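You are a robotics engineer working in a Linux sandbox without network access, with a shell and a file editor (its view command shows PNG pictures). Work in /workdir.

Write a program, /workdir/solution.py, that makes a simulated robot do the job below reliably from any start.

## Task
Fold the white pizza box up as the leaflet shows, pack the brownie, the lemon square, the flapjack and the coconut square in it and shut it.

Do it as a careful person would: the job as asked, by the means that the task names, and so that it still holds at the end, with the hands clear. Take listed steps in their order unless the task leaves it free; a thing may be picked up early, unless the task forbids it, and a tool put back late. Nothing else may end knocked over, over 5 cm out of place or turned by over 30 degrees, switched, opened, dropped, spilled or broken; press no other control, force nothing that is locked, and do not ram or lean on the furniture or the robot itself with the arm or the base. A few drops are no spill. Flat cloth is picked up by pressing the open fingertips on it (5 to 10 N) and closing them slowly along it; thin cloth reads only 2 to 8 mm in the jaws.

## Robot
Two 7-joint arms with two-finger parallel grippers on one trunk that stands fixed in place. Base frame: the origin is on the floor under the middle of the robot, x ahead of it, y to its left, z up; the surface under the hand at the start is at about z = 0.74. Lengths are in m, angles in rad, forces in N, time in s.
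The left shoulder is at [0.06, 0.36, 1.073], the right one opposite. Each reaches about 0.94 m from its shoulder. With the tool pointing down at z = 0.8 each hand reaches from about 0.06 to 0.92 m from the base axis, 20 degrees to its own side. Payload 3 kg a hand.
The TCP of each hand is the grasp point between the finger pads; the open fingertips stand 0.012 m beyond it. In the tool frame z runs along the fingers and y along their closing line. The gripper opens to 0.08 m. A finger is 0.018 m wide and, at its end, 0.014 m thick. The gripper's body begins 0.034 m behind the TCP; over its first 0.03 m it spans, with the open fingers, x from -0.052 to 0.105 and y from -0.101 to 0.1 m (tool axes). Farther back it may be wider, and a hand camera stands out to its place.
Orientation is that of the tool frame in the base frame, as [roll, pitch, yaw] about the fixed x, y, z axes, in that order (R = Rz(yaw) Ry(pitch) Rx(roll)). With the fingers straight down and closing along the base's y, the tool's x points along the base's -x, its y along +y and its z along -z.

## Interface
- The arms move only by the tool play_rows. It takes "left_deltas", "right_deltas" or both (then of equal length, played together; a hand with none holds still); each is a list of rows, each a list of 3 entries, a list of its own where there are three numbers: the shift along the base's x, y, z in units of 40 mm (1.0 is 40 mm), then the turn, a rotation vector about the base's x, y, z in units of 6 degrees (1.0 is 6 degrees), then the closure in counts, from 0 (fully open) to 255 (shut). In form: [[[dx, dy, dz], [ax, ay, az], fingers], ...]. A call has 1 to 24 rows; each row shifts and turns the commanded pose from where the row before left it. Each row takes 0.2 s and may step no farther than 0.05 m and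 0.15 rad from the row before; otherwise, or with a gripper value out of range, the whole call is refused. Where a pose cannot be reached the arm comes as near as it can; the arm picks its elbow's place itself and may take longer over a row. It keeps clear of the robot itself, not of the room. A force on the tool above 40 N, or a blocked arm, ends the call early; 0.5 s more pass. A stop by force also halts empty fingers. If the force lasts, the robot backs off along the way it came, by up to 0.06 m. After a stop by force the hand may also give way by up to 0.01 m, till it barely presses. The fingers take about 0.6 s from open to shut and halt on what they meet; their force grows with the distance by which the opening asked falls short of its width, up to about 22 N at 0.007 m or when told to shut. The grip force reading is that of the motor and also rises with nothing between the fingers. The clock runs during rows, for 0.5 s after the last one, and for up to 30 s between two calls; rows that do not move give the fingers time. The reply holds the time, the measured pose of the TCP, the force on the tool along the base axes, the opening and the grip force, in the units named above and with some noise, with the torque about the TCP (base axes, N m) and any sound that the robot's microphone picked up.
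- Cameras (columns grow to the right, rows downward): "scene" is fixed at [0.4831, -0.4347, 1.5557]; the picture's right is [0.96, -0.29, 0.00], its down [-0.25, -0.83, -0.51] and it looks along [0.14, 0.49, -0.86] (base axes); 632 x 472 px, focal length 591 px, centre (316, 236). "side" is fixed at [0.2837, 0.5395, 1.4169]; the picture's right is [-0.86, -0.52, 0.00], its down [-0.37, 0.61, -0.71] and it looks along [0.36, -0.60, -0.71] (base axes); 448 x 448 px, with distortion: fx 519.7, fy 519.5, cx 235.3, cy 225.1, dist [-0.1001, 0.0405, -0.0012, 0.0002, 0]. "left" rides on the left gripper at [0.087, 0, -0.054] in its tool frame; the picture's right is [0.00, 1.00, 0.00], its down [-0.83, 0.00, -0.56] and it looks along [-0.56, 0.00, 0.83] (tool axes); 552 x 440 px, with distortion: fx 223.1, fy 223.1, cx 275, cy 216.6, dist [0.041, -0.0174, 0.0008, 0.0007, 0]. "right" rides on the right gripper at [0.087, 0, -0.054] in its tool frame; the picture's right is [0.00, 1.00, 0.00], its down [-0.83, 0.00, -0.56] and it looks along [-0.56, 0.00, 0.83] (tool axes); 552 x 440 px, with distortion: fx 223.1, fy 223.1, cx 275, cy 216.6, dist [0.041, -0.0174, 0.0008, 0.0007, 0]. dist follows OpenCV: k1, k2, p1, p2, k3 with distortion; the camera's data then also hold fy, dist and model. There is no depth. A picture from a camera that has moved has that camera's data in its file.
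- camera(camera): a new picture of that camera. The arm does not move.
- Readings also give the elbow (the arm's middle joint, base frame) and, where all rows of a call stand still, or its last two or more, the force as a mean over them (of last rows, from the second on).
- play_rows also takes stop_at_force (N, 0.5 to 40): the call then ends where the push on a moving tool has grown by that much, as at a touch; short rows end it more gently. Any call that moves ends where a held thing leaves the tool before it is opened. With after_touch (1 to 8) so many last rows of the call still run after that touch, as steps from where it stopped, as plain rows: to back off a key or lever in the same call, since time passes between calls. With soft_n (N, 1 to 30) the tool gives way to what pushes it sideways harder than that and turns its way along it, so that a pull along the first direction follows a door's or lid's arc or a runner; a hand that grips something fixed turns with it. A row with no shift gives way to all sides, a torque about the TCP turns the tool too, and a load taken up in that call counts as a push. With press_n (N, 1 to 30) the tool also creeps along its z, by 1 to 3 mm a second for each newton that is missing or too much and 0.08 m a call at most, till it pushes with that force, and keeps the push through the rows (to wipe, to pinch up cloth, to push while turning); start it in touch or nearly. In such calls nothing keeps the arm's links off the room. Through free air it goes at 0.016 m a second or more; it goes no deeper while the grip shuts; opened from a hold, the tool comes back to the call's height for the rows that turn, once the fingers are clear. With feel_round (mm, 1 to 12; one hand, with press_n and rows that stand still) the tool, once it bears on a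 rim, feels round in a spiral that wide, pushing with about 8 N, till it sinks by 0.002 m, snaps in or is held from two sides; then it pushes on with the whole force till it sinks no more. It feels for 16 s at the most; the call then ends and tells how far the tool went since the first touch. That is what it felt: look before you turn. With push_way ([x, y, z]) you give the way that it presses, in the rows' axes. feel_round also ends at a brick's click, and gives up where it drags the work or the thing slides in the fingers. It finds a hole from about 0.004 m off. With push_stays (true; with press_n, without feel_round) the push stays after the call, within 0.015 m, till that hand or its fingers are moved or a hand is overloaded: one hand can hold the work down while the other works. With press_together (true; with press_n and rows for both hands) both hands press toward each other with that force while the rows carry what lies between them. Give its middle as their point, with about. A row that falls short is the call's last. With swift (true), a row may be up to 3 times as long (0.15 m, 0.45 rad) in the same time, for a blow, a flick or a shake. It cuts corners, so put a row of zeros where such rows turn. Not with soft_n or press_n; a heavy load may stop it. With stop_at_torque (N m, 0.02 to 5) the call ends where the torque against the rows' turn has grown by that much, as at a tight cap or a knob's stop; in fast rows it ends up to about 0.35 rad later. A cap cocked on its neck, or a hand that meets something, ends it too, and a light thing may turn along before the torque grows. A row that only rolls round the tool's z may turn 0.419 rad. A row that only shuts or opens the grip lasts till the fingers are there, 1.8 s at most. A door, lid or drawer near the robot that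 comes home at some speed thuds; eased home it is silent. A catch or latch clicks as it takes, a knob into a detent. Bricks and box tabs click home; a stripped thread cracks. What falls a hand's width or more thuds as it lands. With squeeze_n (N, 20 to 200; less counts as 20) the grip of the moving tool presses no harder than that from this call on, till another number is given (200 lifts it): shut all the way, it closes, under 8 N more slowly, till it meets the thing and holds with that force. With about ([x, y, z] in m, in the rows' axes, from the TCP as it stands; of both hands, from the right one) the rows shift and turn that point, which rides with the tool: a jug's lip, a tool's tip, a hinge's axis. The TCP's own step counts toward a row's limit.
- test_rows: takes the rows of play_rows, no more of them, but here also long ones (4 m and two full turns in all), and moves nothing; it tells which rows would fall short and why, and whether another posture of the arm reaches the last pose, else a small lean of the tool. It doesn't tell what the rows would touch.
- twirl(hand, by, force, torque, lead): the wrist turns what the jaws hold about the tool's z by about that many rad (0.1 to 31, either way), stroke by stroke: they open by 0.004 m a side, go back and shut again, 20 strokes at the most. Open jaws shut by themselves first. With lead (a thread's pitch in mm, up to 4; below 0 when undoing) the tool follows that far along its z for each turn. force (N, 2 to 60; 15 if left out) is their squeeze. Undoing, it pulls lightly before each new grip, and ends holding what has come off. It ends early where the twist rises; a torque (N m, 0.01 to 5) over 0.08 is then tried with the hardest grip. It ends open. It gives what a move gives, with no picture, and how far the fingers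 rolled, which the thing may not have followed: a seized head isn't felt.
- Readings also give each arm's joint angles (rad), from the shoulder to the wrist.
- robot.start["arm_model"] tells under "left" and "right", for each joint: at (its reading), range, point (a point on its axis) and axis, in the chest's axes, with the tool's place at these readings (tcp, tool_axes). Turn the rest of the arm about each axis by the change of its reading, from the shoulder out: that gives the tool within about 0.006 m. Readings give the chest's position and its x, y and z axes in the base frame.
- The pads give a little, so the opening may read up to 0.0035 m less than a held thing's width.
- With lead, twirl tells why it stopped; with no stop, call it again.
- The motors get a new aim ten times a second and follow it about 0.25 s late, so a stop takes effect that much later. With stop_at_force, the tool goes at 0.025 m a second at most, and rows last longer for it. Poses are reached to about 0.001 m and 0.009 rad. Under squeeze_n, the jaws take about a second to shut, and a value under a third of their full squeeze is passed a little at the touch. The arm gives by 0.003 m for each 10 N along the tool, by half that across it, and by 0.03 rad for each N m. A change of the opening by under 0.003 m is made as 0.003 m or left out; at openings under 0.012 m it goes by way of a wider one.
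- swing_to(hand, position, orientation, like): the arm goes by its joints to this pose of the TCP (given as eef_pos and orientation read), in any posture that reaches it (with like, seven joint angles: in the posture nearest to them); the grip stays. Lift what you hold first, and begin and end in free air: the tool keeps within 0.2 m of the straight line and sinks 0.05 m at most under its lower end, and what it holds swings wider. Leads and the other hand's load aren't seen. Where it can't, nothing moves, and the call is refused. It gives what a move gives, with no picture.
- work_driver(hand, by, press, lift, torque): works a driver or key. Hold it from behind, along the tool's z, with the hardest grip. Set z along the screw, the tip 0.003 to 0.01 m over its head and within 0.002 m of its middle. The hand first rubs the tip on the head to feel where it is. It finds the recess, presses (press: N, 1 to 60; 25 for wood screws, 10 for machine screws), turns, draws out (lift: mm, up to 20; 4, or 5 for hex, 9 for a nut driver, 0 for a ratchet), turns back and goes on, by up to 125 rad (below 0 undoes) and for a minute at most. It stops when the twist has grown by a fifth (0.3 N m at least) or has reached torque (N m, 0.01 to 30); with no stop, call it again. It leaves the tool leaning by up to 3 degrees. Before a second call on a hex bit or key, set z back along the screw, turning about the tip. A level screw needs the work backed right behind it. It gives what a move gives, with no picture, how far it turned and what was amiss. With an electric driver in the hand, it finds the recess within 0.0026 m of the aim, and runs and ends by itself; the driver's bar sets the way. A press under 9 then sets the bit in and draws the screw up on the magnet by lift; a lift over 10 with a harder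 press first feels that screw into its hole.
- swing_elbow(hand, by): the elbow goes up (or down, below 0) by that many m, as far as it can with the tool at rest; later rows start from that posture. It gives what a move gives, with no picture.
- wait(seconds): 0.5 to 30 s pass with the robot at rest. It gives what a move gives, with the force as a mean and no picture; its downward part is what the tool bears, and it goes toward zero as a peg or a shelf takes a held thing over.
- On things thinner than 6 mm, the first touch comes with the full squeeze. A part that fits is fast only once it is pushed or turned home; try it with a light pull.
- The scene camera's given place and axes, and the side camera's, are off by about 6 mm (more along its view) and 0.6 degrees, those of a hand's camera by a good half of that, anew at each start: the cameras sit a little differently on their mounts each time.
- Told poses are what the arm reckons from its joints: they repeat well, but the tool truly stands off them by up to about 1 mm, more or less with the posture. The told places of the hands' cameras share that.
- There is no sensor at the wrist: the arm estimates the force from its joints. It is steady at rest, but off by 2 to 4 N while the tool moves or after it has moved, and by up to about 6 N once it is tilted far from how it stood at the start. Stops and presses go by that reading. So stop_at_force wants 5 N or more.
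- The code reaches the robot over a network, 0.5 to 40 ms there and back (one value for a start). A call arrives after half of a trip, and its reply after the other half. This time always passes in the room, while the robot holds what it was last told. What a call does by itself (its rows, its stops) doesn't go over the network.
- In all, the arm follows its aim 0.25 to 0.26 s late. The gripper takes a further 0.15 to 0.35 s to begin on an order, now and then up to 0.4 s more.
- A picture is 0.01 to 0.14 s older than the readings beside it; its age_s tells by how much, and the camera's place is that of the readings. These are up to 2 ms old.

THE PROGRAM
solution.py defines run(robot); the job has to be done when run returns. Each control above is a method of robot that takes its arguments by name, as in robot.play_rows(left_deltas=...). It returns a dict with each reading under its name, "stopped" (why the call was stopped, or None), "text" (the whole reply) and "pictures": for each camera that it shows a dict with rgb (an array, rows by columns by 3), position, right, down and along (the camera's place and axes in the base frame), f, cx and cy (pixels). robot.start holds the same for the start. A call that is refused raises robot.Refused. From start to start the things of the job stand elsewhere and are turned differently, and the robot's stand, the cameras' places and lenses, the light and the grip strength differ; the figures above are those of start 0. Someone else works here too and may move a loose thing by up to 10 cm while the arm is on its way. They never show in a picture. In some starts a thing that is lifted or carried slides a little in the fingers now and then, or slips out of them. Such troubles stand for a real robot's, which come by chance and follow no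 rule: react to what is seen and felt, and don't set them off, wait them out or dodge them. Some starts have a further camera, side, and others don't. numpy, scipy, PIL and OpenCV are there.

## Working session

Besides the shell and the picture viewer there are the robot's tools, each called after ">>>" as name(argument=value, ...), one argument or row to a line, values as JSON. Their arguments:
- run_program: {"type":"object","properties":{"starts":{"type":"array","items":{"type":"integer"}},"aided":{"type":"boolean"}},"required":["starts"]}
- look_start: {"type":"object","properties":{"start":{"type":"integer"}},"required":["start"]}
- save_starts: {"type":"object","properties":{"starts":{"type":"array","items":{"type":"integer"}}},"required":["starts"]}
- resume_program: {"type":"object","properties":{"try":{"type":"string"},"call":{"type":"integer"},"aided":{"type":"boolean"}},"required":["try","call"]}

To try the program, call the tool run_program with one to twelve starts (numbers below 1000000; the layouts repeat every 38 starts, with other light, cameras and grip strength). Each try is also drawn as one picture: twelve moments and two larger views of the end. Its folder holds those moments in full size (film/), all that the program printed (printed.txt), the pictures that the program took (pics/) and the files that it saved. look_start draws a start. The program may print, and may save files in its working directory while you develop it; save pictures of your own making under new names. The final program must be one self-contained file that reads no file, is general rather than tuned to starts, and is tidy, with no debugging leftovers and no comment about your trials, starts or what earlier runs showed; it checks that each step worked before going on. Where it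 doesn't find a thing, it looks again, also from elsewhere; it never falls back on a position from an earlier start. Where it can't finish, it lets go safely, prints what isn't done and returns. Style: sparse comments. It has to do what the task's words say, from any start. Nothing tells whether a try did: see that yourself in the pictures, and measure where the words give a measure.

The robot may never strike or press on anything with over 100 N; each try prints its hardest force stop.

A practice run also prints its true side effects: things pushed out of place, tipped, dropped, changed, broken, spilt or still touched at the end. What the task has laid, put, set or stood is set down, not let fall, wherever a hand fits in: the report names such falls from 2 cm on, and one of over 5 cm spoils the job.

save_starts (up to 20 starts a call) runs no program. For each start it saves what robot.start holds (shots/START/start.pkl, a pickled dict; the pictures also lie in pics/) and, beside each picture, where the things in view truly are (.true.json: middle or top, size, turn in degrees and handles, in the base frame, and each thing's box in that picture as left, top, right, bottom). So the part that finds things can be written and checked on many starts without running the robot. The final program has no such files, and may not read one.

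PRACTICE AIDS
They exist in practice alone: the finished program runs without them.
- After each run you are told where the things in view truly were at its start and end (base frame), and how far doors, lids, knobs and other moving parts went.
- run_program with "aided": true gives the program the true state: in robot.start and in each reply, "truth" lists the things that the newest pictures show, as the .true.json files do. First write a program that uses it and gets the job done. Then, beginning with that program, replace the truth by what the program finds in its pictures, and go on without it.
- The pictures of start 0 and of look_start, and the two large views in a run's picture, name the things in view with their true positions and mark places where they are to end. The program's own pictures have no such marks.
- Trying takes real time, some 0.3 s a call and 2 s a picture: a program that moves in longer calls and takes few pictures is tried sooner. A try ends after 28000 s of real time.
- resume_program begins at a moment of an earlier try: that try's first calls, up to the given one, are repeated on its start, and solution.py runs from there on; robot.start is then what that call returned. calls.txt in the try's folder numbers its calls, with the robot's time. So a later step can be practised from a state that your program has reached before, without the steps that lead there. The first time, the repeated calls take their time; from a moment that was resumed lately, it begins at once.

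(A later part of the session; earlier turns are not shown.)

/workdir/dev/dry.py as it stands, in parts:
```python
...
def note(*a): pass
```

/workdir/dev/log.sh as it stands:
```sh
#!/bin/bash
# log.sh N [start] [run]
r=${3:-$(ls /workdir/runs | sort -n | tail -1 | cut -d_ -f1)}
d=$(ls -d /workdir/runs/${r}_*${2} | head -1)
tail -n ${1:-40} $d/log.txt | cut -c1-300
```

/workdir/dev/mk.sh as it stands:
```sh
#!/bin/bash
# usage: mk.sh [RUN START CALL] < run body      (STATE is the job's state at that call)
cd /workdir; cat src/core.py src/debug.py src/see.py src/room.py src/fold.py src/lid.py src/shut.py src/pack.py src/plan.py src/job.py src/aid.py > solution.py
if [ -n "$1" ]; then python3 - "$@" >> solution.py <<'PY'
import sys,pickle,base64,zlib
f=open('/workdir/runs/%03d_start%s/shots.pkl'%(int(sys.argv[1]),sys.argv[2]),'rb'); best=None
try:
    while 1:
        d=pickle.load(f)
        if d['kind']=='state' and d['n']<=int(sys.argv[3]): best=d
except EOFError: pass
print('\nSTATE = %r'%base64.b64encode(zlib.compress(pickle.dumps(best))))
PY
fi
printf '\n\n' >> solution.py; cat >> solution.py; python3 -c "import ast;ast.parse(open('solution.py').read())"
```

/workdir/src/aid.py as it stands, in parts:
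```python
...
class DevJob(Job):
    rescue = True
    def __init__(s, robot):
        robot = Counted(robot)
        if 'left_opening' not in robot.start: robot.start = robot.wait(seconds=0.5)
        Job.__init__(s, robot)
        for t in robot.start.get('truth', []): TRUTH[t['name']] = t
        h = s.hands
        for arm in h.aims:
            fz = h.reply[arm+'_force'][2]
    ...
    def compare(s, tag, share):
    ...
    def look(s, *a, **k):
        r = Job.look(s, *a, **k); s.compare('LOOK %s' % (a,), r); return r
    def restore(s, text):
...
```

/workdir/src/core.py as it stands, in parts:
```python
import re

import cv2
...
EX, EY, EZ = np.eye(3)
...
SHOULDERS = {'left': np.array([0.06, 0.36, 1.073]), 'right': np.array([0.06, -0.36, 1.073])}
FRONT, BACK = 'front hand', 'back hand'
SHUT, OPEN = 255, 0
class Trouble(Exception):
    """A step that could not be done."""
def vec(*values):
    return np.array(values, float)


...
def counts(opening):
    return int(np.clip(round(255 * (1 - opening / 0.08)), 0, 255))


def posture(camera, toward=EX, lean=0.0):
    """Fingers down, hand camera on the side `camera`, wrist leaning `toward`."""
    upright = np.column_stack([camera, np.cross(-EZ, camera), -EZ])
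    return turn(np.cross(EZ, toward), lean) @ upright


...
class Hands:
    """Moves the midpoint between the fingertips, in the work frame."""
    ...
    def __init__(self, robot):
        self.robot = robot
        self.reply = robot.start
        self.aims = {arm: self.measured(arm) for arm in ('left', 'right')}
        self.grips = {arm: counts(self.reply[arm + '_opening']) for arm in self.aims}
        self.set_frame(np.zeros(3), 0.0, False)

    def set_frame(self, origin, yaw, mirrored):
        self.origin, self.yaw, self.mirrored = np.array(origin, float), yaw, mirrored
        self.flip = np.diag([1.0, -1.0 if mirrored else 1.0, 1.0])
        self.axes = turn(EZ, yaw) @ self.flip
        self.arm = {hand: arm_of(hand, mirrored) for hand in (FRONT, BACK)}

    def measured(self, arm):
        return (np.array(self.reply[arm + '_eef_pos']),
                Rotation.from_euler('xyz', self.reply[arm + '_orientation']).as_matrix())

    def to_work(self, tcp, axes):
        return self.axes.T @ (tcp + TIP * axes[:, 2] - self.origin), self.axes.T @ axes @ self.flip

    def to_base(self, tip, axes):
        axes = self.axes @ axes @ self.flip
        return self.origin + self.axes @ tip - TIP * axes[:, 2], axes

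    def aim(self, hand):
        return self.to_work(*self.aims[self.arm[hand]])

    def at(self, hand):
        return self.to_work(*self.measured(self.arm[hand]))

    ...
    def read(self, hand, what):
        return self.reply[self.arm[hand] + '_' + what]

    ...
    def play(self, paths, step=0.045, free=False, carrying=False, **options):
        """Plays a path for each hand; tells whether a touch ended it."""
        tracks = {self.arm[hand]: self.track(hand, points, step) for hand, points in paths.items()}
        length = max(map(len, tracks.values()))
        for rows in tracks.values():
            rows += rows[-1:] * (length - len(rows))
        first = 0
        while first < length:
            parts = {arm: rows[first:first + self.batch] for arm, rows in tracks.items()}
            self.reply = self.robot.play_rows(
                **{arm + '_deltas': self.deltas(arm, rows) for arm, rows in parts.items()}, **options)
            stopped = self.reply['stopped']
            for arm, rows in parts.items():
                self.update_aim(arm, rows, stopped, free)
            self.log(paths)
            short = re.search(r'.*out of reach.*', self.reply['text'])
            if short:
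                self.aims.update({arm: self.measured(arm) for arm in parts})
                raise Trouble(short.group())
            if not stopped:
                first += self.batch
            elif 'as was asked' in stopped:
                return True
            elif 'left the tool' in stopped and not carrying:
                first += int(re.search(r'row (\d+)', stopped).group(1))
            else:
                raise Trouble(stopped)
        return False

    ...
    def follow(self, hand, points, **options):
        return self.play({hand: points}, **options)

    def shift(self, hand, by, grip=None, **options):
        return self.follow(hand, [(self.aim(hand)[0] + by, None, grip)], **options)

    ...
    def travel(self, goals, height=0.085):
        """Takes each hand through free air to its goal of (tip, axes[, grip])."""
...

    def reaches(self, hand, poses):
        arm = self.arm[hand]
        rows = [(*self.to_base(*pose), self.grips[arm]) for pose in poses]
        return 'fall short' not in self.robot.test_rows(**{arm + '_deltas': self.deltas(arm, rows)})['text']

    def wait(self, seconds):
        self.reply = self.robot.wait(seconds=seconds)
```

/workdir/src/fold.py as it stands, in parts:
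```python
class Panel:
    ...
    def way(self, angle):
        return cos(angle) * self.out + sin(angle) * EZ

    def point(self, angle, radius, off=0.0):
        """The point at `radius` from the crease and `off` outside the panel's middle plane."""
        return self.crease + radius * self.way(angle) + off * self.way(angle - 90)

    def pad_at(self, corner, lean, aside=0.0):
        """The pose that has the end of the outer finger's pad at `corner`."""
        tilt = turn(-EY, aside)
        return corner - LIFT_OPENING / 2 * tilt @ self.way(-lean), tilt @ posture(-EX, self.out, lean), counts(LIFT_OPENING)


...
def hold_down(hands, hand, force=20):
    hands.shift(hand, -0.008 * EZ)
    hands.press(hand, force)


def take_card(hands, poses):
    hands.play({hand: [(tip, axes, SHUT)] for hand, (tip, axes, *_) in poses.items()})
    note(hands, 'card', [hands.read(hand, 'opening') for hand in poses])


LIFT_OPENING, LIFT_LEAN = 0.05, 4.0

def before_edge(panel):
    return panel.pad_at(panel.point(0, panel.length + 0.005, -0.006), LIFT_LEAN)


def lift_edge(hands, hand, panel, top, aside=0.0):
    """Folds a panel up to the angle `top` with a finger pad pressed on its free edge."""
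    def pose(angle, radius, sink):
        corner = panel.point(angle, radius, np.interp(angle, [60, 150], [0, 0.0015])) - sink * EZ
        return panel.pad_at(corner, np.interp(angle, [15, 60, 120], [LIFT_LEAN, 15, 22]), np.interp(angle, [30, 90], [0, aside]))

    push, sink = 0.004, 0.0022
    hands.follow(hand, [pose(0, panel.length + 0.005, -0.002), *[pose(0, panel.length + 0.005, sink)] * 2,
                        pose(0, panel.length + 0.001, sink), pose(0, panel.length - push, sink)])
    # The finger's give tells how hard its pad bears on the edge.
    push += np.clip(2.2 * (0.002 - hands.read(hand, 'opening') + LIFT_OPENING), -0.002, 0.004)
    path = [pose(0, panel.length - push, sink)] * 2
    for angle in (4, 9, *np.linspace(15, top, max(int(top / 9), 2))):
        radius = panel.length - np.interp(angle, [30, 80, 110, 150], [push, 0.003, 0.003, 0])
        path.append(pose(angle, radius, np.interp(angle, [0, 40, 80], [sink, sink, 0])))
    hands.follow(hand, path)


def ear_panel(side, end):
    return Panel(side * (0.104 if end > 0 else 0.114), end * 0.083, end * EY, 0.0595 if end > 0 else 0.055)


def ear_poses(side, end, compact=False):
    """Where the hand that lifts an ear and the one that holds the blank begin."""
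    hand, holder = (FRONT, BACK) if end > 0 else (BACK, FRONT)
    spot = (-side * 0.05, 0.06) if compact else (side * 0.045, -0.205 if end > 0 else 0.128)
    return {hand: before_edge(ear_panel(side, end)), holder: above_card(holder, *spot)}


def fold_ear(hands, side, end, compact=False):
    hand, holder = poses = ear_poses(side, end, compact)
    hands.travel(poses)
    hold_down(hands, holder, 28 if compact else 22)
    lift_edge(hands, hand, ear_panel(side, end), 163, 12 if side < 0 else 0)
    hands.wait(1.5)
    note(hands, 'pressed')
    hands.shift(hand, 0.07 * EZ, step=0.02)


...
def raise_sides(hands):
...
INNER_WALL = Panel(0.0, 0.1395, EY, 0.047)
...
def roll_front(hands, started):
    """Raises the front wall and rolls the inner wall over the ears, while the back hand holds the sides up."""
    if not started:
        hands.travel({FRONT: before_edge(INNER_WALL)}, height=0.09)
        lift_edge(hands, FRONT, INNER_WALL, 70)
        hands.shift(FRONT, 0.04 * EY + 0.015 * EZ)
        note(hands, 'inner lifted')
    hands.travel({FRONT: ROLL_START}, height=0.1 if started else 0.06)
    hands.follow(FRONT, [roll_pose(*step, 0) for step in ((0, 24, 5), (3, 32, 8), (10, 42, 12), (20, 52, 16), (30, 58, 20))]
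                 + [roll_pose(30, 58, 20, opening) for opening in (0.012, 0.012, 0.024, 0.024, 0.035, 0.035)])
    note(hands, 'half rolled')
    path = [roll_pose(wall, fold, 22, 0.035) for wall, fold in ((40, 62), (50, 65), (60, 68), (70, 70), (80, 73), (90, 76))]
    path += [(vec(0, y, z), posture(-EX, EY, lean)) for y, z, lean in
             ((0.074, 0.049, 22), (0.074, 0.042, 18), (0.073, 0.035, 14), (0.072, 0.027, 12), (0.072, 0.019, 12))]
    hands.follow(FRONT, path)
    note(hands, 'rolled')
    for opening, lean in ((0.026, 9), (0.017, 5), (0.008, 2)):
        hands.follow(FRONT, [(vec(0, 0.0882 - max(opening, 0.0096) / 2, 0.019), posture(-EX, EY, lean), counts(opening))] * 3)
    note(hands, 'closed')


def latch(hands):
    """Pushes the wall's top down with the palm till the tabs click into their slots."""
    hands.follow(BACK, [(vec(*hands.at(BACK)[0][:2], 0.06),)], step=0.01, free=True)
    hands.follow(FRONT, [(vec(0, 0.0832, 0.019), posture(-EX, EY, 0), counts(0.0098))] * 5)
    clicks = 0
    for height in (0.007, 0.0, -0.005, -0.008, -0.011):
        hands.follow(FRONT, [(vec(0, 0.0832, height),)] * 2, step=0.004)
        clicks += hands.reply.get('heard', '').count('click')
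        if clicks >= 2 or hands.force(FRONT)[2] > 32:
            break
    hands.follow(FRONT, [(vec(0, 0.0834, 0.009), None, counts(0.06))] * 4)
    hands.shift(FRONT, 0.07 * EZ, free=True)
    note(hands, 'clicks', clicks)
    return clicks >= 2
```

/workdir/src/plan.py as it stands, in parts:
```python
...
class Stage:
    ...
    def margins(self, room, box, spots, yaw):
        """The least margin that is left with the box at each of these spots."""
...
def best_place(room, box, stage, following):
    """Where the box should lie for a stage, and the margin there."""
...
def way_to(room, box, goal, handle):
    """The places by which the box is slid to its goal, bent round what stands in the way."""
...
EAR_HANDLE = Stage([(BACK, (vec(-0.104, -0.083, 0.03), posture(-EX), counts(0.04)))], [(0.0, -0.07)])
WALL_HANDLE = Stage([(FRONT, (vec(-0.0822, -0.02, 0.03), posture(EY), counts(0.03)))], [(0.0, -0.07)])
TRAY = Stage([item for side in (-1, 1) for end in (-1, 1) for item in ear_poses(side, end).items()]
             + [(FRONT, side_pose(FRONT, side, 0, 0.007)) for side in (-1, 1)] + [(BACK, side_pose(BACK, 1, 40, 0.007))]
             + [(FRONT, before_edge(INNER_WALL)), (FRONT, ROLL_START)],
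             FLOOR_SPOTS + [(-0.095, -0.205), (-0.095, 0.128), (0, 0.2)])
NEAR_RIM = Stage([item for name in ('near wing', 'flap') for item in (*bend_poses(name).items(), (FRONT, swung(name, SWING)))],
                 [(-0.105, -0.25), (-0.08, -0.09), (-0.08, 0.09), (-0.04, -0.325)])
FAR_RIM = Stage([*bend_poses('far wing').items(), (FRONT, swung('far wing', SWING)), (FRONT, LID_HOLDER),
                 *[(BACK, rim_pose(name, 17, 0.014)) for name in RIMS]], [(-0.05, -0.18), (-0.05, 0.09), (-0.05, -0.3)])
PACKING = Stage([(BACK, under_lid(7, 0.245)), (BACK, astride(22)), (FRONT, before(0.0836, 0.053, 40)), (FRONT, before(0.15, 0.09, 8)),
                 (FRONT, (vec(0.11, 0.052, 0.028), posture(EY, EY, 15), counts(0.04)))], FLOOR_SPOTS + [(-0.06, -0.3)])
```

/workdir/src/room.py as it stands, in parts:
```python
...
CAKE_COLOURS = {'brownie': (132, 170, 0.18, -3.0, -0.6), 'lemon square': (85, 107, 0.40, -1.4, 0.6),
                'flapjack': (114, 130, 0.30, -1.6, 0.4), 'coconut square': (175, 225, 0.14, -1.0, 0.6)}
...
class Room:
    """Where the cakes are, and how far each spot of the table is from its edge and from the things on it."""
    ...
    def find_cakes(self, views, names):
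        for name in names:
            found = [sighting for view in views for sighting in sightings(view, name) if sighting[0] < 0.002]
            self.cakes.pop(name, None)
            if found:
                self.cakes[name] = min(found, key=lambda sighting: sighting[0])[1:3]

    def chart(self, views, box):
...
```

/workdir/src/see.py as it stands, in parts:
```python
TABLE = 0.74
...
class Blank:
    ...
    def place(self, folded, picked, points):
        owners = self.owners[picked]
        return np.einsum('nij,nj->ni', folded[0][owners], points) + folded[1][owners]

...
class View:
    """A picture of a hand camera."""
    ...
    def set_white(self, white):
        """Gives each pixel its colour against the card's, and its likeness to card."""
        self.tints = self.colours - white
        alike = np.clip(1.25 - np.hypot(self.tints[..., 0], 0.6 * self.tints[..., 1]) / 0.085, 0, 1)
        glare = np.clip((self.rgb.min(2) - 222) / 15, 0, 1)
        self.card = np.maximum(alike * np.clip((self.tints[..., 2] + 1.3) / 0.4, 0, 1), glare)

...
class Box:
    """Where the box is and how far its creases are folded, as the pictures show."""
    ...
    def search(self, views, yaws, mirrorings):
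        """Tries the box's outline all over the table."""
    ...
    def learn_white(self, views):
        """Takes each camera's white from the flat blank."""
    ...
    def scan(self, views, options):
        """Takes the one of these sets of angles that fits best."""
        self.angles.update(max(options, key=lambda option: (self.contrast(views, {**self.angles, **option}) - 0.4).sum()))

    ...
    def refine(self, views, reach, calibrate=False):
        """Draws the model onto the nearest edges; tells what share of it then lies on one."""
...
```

```bash
cd /workdir && dev/log.sh 30
```

```text
1 12s  B[-114.3 -118.2    9.8] e[-0.1 -0.   0.3] F[-1.2  0.6  0.6] o49.9 F[50.7 59.2 10.8] e[ 0.4 -0.4 -0.1] F[2.1 0.8 0. ] o80.0    box[ 0 -1  2] -167 t0 
2 13s hold_down F[50.8 59.3  3. ] e[ 0.5 -0.3  0.1] F[ 0.5 -0.4  3.1] o80.0 (b z9.7 F[-1  1  0])    box[ 0 -1  1] -167 t0 
3 14s press/hold_down F[50.5 59.3  2.6] e[ 3.  -3.1 -0.3] F[ 0.1  0.7 26.2] o79.5 (b z10.0 F[-1  1  1])    box[ 0 -1  1] -167 t0 
4 15s lift_edge B[-114.7 -117.7    3.1] e[-0.7  0.4  2.1] F[-2.7  0.1  6.1] o49.6 (f z2.5 F[ 0  1 28])    box[ 0 -1  1] -167 t0 
5 16s lift_edge B[-114.4 -116.3    2.9] e[-0.4 -2.2  1.9] F[-1.8 -4.7  5.6] o50.8 (f z2.5 F[ 0  1 28])    box[ 0 -1  1] -167 t0 
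6 17s lift_edge B[-114.7 -112.6    3. ] e[-0.7 -3.6  2. ] F[-1.8 -8.7  5. ] o51.9 (f z2.5 F[ 0  1 28])    box[ 0 -1  1] -167 t0 
7 18s lift_edge B[-114.7 -112.6    3. ] e[-0.7 -3.8  2. ] F[-1.7 -8.7  4.7] o51.9 (f z2.5 F[ 0  1 28])    box[ 0 -1  1] -167 t0 
8 19s lift_edge B[-115.1 -111.3    8.8] e[-1.1 -3.1 -0.2] F[-2.1 -7.5  1.1] o51.6 (f z2.5 F[-1  2 28])    box[-1  0  1] -168 t0 bEN=6.0 
9 20s lift_edge B[-114.7 -107.9   24. ] e[-0.7 -3.4  1.2] F[-2.9 -8.   1.9] o51.9 (f z2.5 F[ 0  2 28])    box[-1  0  1] -168 t0 bEN=20.6 
10 20s lift_edge B[-114.5  -99.5   40.7] e[-0.3 -3.4  2.1] F[-1.6 -8.3  5.2] o51.9 (f z2.5 F[ 0  2 28])    box[-1  0  1] -168 t0 bEN=38.7 
11 21s lift_edge B[-115.1  -86.6   55.2] e[-0.4 -2.6  3.2] F[-4.7 -7.4  8. ] o51.0 (f z2.5 F[ 0  2 28])    box[-1  0  1] -168 t0 bEN=57.7 
12 22s lift_edge B[-115.1  -78.6   60.1] e[-0.2 -1.8  3.6] F[-4.6 -5.8 10.2] o50.5 (f z2.5 F[ 0  2 29])    box[-1  0  1] -168 t0 bEN=67.7 
# 12 end box[-1  0  1] -168 t0 bEN=67.7 
```

```bash
cd /workdir && grep -h "take_card\|# .* card" runs/04*/log.txt runs/03[5-9]*/log.txt | cut -c1-170 | head -12; grep -h "o[0-9]\.[0-9] " runs/036_start29/log.txt | cut -c1-150 | head -12; cat dev/vis.py
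```

```text
2 144s  B[  -0.6 -269.4  100. ] e[-0.3  0.3  0. ] F[-0.5  0.4 -1.5] o0.0 (f z119.6 F[ 0 -1  0])    box[0 0 2] 177 t0 top=79 inner=100 front=90 fEF=90 
3 147s bend_rim B[ -86.  -240.4   14.4] e[-0.3 -0.2 -0.2] F[-0.6  0.4 -0.5] o0.0 F[ 82.7 -36.1  27.3] e[-0.  0.  0.] F[ 0.8 -1.3 -0.8] o29.9    box[0 
5 149s hold_down/bend_rim B[ -85.5 -240.2    6.8] e[ 0.3 -0.1  0.2] F[-0.9  0.5  4.3] o0.0 (f z28.2 F[ 0 -2  0])    box[0 1 2] 177 t0 sideF=89 bEF=93 
6 150s press/hold_down B[ -86.  -240.3    4.6] e[ 3.   1.2 -2. ] F[ 6.5  2.8 24. ] o0.0 (f z28.2 F[ 1 -1 -1])    box[0 1 2] 177 t0 sideF=89 bEF=93 fEF
7 152s bend_rim F[ 81.8 -34.5  28.3] e[-0.4  0.5  0.3] F[ 0.6  1.4 -0.3] o2.8 (b z4.5 F[ 6  3 25])    box[0 1 2] 177 t0 sideF=89 bEF=93 fEF=90 inner=1
9 154s bend_rim F[ 29.5 -34.7 124.3] e[-0.5  0.3  0.5] F[-1.1 -1.6 -2.7] o2.8 (b z5.0 F[ 5  3 26])    box[-19   1  53] 177 t38 wingN=37 sideF=89 bEF=9
12 157s bend_rim F[ 64.5 -34.6  78.1] e[-0.9  0.4  0.4] F[-1.3 -1.1  0.3] o2.8 (b z4.7 F[ 5  2 26])    box[-5  1 27] 177 t18 wingN=18 sideF=89 bEF=93 
13 159s bend_rim B[ -88.8 -242.    36.1] e[ 0.2 -0.5  5.8] F[-0.8  0.8  0.2] o0.0 (f z78.6 F[0 0 2])    box[-4  1 27] 177 t18 sideF=89 wingN=17 bEF=93
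18 165s bend_rim B[  85.6 -241.    21. ] e[ 0.  0. -0.] F[ 0.8  0.  -1.2] o0.0 F[-82.3 -34.4  28.6] e[-0.1  0.3  0.3] F[-1.5 -0.5 -0.6] o29.9    box[0
19 165s bend_rim B[  85.7 -239.6   15. ] e[0.1 0.2 0.1] F[ 1.1 -0.8 -1.1] o0.0 (f z28.6 F[-2  0  0])    box[0 0 1] 177 t0 sideN=89 bEN=91 fEN=90 inner
20 166s hold_down/bend_rim B[  85.5 -239.6    7.2] e[-0.1  0.2  0.3] F[-0.3  0.1  2.1] o0.0 (f z28.6 F[-1 -1  0])    box[0 0 2] 177 t0 sideN=89 bEN=91
21 167s press/hold_down B[  85.6 -239.6    4.9] e[ 3.7  1.2 -2. ] F[-1.   0.  20.2] o0.0 (f z28.8 F[-2 -1  0])    box[0 0 2] 177 t0 sideN=89 bEN=91 fE
import pickle,time,sys,glob
def note(*a): pass
exec(''.join(open('/workdir/src/%s.py'%f).read() for f in 'core see room fold lid shut plan'.split()))
np.set_printoptions(precision=1,suppress=True,linewidth=200)
NAMES={'lid flap':'flap','lid':'lid','right lid wing':'near wing','left lid wing':'far wing','right back ear':'near back ear','left back ear':'far back ear','right front ear':'near front ear','left front ear':'far front ear','inner wall':'inner','wall top':'top','front wall':'front','back wall':'back','right side':'near side','left side':'far side'}
def truth_of(shots):
    T={}
    for s in shots:
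        for t in s['truth']: T[t['name']]=t
    b=T['white pizza box']; yaw=(b['yaw']+360)%360-180; m=abs(yaw)>90
    A={}
    for n,t in T.items():
        k=NAMES.get(n.replace('white pizza box ',''))
        if k and m: k=k.replace('near','#').replace('far','near').replace('#','far')
        if k: A[k]=t['now']
    return vec(*b['centre'][:2],b['yaw'] if m else yaw),m,A,T
def draw(box,views,fn='/workdir/pics/v.png',k=1.5,card=False,cols=2):
    ims=[]
    for v in views:
        im=np.dstack([v.card*255]*3).astype(np.uint8) if card else v.picture['rgb'][...,::-1]
        im=cv2.resize(im,None,fx=k,fy=k,interpolation=cv2.INTER_CUBIC)
        for p in box.edges(v,BLANK.fold(box.angles))[2]: cv2.circle(im,tuple(np.round(((p+.5)*k-.5)*8).astype(int)),8,(0,0,255),-1,cv2.LINE_AA,3)
        ims.append(cv2.rotate(im,cv2.ROTATE_180)[int(60*k):])
    while len(ims)%cols: ims.append(ims[0]*0)
    cv2.imwrite(fn,np.vstack([np.hstack(ims[i:i+cols]) for i in range(0,len(ims),cols)]))
def calibrated(S):
    box=Box(); S0=[s for s in S[:7] if s['cam']!='scene']
    V=[View(s['pic'],s['cam'],box.mounts[s['cam']]) for s in S0]
    t=time.time(); box.search(V[:2],np.arange(-90,90,3),(False,True)); coarse=box.place.copy(); t1=time.time()-t
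    box.learn_white(V)
    q=[box.refine(V[:2],8),box.refine(V,14,True),box.refine(V,6,True),box.refine(V,3,True)]
    tp,m,A,T=truth_of(S[:7])
    print('coarse',(coarse-tp)*[1e3,1e3,1],'fine',(box.place-tp)*[1e3,1e3,1],m==box.mirrored,np.round(np.array(q)*100),'t %.1f %.1f'%(t1,time.time()-t-t1),[ (v*[1e3,1e3,1e3,57,57,57]) for v in box.mounts.values()])
    return box,V

def saved(st):
    import json
    s=pickle.load(open(f'/workdir/shots/{st}/start.pkl','rb')); T={}
    for f in glob.glob(f'/workdir/shots/{st}/pics/*.true.json'):
        j=json.load(open(f)); j=j if isinstance(j,list) else j.get('things',j)
        for t in j: T[t['name']]=t
    tp,m,A,_=truth_of([dict(truth=list(T.values()))])
    box=Box(); box.place,box.mirrored=tp,m
    V=[View(s['pictures'][arm],arm,np.zeros(6)) for arm in ('left','right')]
    box.learn_white(V)
    return box,V,T
```

```bash
cd /workdir && python3 - <<'EOF'
import re
def sub(f, a, b, n=1):
    s=open(f).read(); assert a in s, (f,a); open(f,'w').write(s.replace(a,b,n))
# core
sub('src/core.py', """        self.grips = {arm: counts(self.reply[arm + '_opening']) for arm in self.aims}
""", """        self.grips = {arm: counts(self.reply[arm + '_opening']) for arm in self.aims}
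        self.clicks = 0
""")
sub('src/core.py', """            stopped = self.reply['stopped']
""", """            stopped = self.reply['stopped']
            self.clicks += (self.reply.get('heard') or '').count('click')
""")
sub('src/core.py', """    def reaches(self""", """    def withdraw(self, height=0.1):
        \"\"\"Lets go of the card and takes the hands straight up.\"\"\"
        for hand in (BACK, FRONT) * 2:
            (tip, axes), opening = self.at(hand), self.read(hand, 'opening')
            if tip[2] < height - 0.02:
                self.aims[self.arm[hand]] = self.measured(self.arm[hand])
                grip = counts(opening + 0.02) if 0.001 < opening < 0.012 else None
                with contextlib.suppress(Trouble):
                    self.follow(hand, [(tip, axes, grip), (vec(*tip[:2], height),)], step=0.012, free=True)

    def reaches(self""")
sub('src/core.py', "import re\n", "import contextlib\nimport re\n")
# fold
sub('src/fold.py', """    note(hands, 'card', [hands.read(hand, 'opening') for hand in poses])
""", """    if not all(0.0012 < hands.read(hand, 'opening') < 0.008 for hand in poses):
        raise Trouble('the jaws did not get the card')
""")
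sub('src/fold.py', """def before_edge(panel):
    return panel.pad_at(panel.point(0, panel.length + 0.005, -0.006), LIFT_LEAN)


def lift_edge(hands, hand, panel, top, aside=0.0):
    \"\"\"Folds a panel up to the angle `top` with a finger pad pressed on its free edge.\"\"\"
    def pose(angle, radius, sink):
        corner = panel.point(angle, radius, np.interp(angle, [60, 150], [0, 0.0015])) - sink * EZ
        return panel.pad_at(corner, np.interp(angle, [15, 60, 120], [LIFT_LEAN, 15, 22]), np.interp(angle, [30, 90], [0, aside]))

    push, sink = 0.004, 0.0022
    hands.follow(hand, [pose(0, panel.length + 0.005, -0.002), *[pose(0, panel.length + 0.005, sink)] * 2,
                        pose(0, panel.length + 0.001, sink), pose(0, panel.length - push, sink)])
    # The finger's give tells how hard its pad bears on the edge.
    push += np.clip(2.2 * (0.002 - hands.read(hand, 'opening') + LIFT_OPENING), -0.002, 0.004)
    path = [pose(0, panel.length - push, sink)] * 2
    for angle in (4, 9, *np.linspace(15, top, max(int(top / 9), 2))):
        radius = panel.length - np.interp(angle, [30, 80, 110, 150], [push, 0.003, 0.003, 0])
        path.append(pose(angle, radius, np.interp(angle, [0, 40, 80], [sink, sink, 0])))
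    hands.follow(hand, path)
""", """def edge_pose(panel, angle, push, sink, aside=0.0):
    \"\"\"The pose that has the pad's end `push` within the free edge of a panel at `angle`, and `sink` under it.\"\"\"
    corner = panel.point(angle, panel.length - push, np.interp(angle, [60, 150], [0, 0.0015])) - sink * EZ
    return panel.pad_at(corner, np.interp(angle, [15, 60, 120], [LIFT_LEAN, 15, 22]), np.interp(angle, [30, 90], [0, aside]))


def before_edge(panel, first=0):
    return edge_pose(panel, first, -0.005, -0.006)


def lift_edge(hands, hand, panel, first, top, aside=0.0):
    \"\"\"Folds a panel from the angle `first` to `top` with a finger pad pressed on its free edge.\"\"\"
    push, sink = 0.004, 0.0022
    hands.follow(hand, [edge_pose(panel, first, *offsets) for offsets in
                        ((-0.005, -0.002), (-0.005, sink), (-0.005, sink), (-0.001, sink), (push, sink))])
    # The finger's give tells how hard its pad bears on the edge.
    push += np.clip(2.2 * (0.002 - hands.read(hand, 'opening') + LIFT_OPENING), -0.002, 0.004)
    path = [edge_pose(panel, first, push, sink)] * 2
    for angle in (4, 9, *np.linspace(15, top, max(int(top / 9), 2))):
        if angle > first:
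            overlap = np.interp(angle - first / 2, [30, 80, 110, 150 - first / 4], [push, 0.003, 0.003, 0])
            path.append(edge_pose(panel, angle, overlap, np.interp(angle, [40, 80], [sink, 0]), aside))
    hands.follow(hand, path)
""")
sub('src/fold.py', """def ear_poses(side, end, compact=False):""", """def ear_poses(side, end, compact=False, first=0):""")
sub('src/fold.py', """before_edge(ear_panel(side, end)), holder""", """before_edge(ear_panel(side, end), first), holder""")
sub('src/fold.py', """def fold_ear(hands, side, end, compact=False):
    hand, holder = poses = ear_poses(side, end, compact)
    hands.travel(poses)
    hold_down(hands, holder, 28 if compact else 22)
    lift_edge(hands, hand, ear_panel(side, end), 163, 12 if side < 0 else 0)
    hands.wait(1.5)
    note(hands, 'pressed')
    hands.shift(hand, 0.07 * EZ, step=0.02)
""", """def fold_ear(hands, side, end, compact, rest):
    \"\"\"Folds an ear, which rests at the angle `rest`, so far over that it stays upright.\"\"\"
    first = np.clip(rest - 14, 0, 45)
    hand, holder = poses = ear_poses(side, end, compact, first)
    hands.travel(poses)
    hold_down(hands, holder, 28 if compact else 22)
    lift_edge(hands, hand, ear_panel(side, end), first, 163, 12 if side < 0 else 0)
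    hands.wait(1.5)
    note(hands, 'pressed')
    hands.shift(hand, -0.07 * hands.aim(hand)[1][:, 2], step=0.02)
""")
sub('src/fold.py', "lift_edge(hands, FRONT, INNER_WALL, 70)", "lift_edge(hands, FRONT, INNER_WALL, 0, 70)")
sub('src/fold.py', """    hands.follow(BACK, [(vec(*hands.at(BACK)[0][:2], 0.06),)], step=0.01, free=True)
    hands.follow(FRONT, [(vec(0, 0.0832, 0.019), posture(-EX, EY, 0), counts(0.0098))] * 5)
    clicks = 0
""", """    hands.follow(FRONT, [(vec(0, 0.0832, 0.019), posture(-EX, EY, 0), counts(0.0098))] * 5)
""")
sub('src/fold.py', """        clicks += hands.reply.get('heard', '').count('click')
        if clicks >= 2 or""", """        if hands.clicks >= 2 or""")
sub('src/fold.py', """    note(hands, 'clicks', clicks)
    return clicks >= 2
""", """    note(hands, 'clicks', hands.clicks)


def make_tray(hands, started):
    hands.clicks = 0
    raise_sides(hands)
    roll_front(hands, started)
    hands.follow(BACK, [(vec(*hands.at(BACK)[0][:2], 0.06),)], step=0.01, free=True)
    latch(hands)


def latch_again(hands):
    hands.travel({FRONT: (vec(0, 0.0832, 0.019), posture(-EX), counts(0.045))})
    hands.follow(FRONT, [(vec(0, 0.0832, 0.019), None, counts(opening)) for opening in (0.03, 0.03, 0.02, 0.02, 0.014, 0.014)])
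    latch(hands)
""")
EOF
cat > src/job.py <<'EOF'


TRIES = 4
EARS = {'near back ear': (-1, -1), 'far back ear': (1, -1), 'near front ear': (-1, 1), 'far front ear': (1, 1)}
LATCHED = {'near side': 90, 'far side': 90, 'front': 90, 'top': 80, 'inner': 100, 'near front ear': 90, 'far front ear': 90}
ROLLS = [{'front': front, 'top': 0.45 * fold, 'inner': 0.55 * fold} for front in range(0, 100, 10) for fold in range(0, 190, 15)]
LOOKOUTS = {FRONT: (vec(-0.02, 0.09, 0.17), posture(-EX), OPEN), BACK: (vec(-0.02, -0.19, 0.17), posture(-EX), OPEN)}
ENDWAYS = {FRONT: (vec(0, 0.10, 0.17), posture(EY), OPEN), BACK: (vec(0, -0.21, 0.17), posture(-EY), OPEN)}


def any_angle(name):
    return [{name: angle} for angle in range(0, 130, 3)]


class Job:
    def __init__(self, robot):
        self.robot, self.hands, self.box, self.room = robot, Hands(robot), Box(), Room()
        self.unpacked = list(CAKE_COLOURS)

    def view(self, hand):
        arm = self.hands.arm[hand]
        view = View(self.robot.camera(camera=arm)['pictures'][arm], arm, self.box.mounts[arm], self.hands.read(hand, 'opening'))
        if arm in self.box.whites:
            view.set_white(self.box.whites[arm])
        return view

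    def views_from(self, poses):
        with contextlib.suppress(Trouble):
            self.hands.travel(poses, height=0.17)
        return [self.view(hand) for hand in poses]

    def aloft(self, hand):
        """A pose high over the table and out of the other hand's way."""
        tcp = SHOULDERS[self.hands.arm[hand]] * vec(0, 0.8, 0) + vec(0.60, 0, TABLE + 0.36)
        return (*self.hands.to_work(tcp, posture(-EX, EX, 4)), OPEN)

    def survey(self):
        return self.views_from({hand: self.aloft(hand) for hand in (FRONT, BACK)})

    def adopt(self):
        self.hands.set_frame(self.box.to_base(np.zeros(3)), self.box.place[2], self.box.mirrored)

    def find_blank(self):
        """Finds the flat box, and with it the cameras' true places on the hands."""
        for _ in range(TRIES):
            self.adopt()
            views = self.survey()
            self.box.search(views, range(-90, 90, 3), (False, True))
            self.box.learn_white(views)
            self.box.refine(views, 8)
            self.adopt()
            views += self.views_from(ENDWAYS) + self.views_from(LOOKOUTS)
            self.box.learn_white(views)
            share = [self.box.refine(views, reach, True) for reach in (14, 6, 3)][-1]
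            self.adopt()
            if share > 0.75:
                return share
            self.box = Box()
        raise Trouble('the flat box was not found')

    def look(self, *choices):
        """Measures where the box lies; each of `choices` lists the ways in which some of its panels may stand."""
        for _ in range(TRIES):
            views = self.views_from(LOOKOUTS)
            self.box.refine(views, 12)
            for options in choices:
                self.box.scan(views, options)
            share = [self.box.refine(views, reach) for reach in (6, 3)][-1]
            if share > 0.6:
                self.adopt()
                return share
            note(self.hands, 'LOST', share)
            views = self.survey()
            self.box.search(views, self.hands.yaw + np.arange(-45, 46, 3), [self.box.mirrored])
            self.box.refine(views, 8)
            self.adopt()
        raise Trouble('the box is out of sight')

    def attempt(self, action, *arguments):
        """Does a step; if it goes wrong, the hands let go and the pictures have to tell what came of it."""
        try:
            action(self.hands, *arguments)
        except Trouble as trouble:
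            note(self.hands, 'TROUBLE', action.__name__, trouble)
            self.hands.withdraw()

    def tries(self, what, done):
        """Counts the tries at a step till it is done."""
        for number in range(TRIES):
            if done():
                return
            yield number
        if not done():
            raise Trouble(what)

    def make_room(self, stage, following, handle):
        """Slides the box to where the stage can be done, unless it lies there."""
        views = self.survey()
        self.room.find_cakes(views, self.unpacked)
        self.room.chart(views, self.box)
        goal, margin = best_place(self.room, self.box, stage, following)

        def placed():
            present = stage.margins(self.room, self.box, self.box.place[None, :2], self.box.place[2])[0]
            note(self.hands, 'room', self.box.place * vec(1e3, 1e3, 1), goal * vec(1e3, 1e3, 1), vec(present, margin) * 1000, len(self.room.cakes))
            return present > min(margin - 0.005, 0.012) and abs(self.box.place[2] - goal[2]) < 5

        for _ in range(TRIES):
            if placed():
                break
            self.attempt(slide, self.box, way_to(self.room, self.box, goal, handle), handle)
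            self.adopt()
            self.look()

    def fold_ear(self, name, compact=False):
        angles = self.box.angles
        for _ in self.tries(f'the {name} does not stay up', lambda: angles[name] > 82):
            self.attempt(fold_ear, *EARS[name], compact, angles[name])
            angles[name] = 92
            self.look(any_angle(name))

    def make_tray(self):
        angles = self.box.angles

        def rolled():
            return min(angles['near side'], angles['far side'], angles['front']) > 78 and angles['top'] + angles['inner'] > 150

        for number in self.tries('the front wall does not stay rolled in', lambda: rolled() and self.hands.clicks >= 2):
            if rolled():
                self.attempt(latch_again)
            else:
                self.attempt(make_tray, angles['front'] + angles['top'] + angles['inner'] > 14)
            angles.update(LATCHED)
            if self.hands.clicks >= 2:
                self.look()
            else:
                self.look(any_angle('near side'), any_angle('far side'), ROLLS, any_angle('near side'), any_angle('far side'))

    def bend_rim(self, name):
        angles = self.box.angles
        for _ in self.tries(f'the {name} does not bend', lambda: angles[name] > 10):
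            self.attempt(bend_rim, name)
            angles[name] = 17
            self.look(any_angle(name))

    def fold_rim(self, name):
        angles, (top, least) = self.box.angles, (108, 50) if name == 'flap' else (165, 84)
        for _ in self.tries(f'the {name} does not stay up', lambda: angles[name] > least):
            self.attempt(fold_rim, name, top)
            angles[name] = least + 9
            self.look(any_angle(name))

    def fold(self):
        self.find_blank()
        self.fold_ear('near back ear', True)
        self.make_room(TRAY, NEAR_RIM, EAR_HANDLE)
        for name in EARS:
            self.fold_ear(name)
        self.make_tray()
        self.make_room(NEAR_RIM, FAR_RIM, WALL_HANDLE)
        self.bend_rim('near wing')
        self.bend_rim('flap')
        self.make_room(FAR_RIM, PACKING, WALL_HANDLE)
        self.bend_rim('far wing')
        for name in ('flap', 'near wing', 'far wing'):
            self.fold_rim(name)
        self.make_room(PACKING, None, WALL_HANDLE)
EOF
python3 - <<'EOF'
def sub(f, a, b, n=1):
    s=open(f).read(); assert a in s, (f,a); open(f,'w').write(s.replace(a,b,n))
sub('/workdir/src/aid.py', "s.compare('LOOK %s' % (a,), r)", "s.compare('LOOK %s' % [list(o[0])[0] for o in a], r)")
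sub('/workdir/src/aid.py', "    rescue = True", "    rescue = False")
EOF
dev/mk.sh <<'EOF'
@guarded
def run(j): j.fold()
EOF
```

```text
(no output)
```

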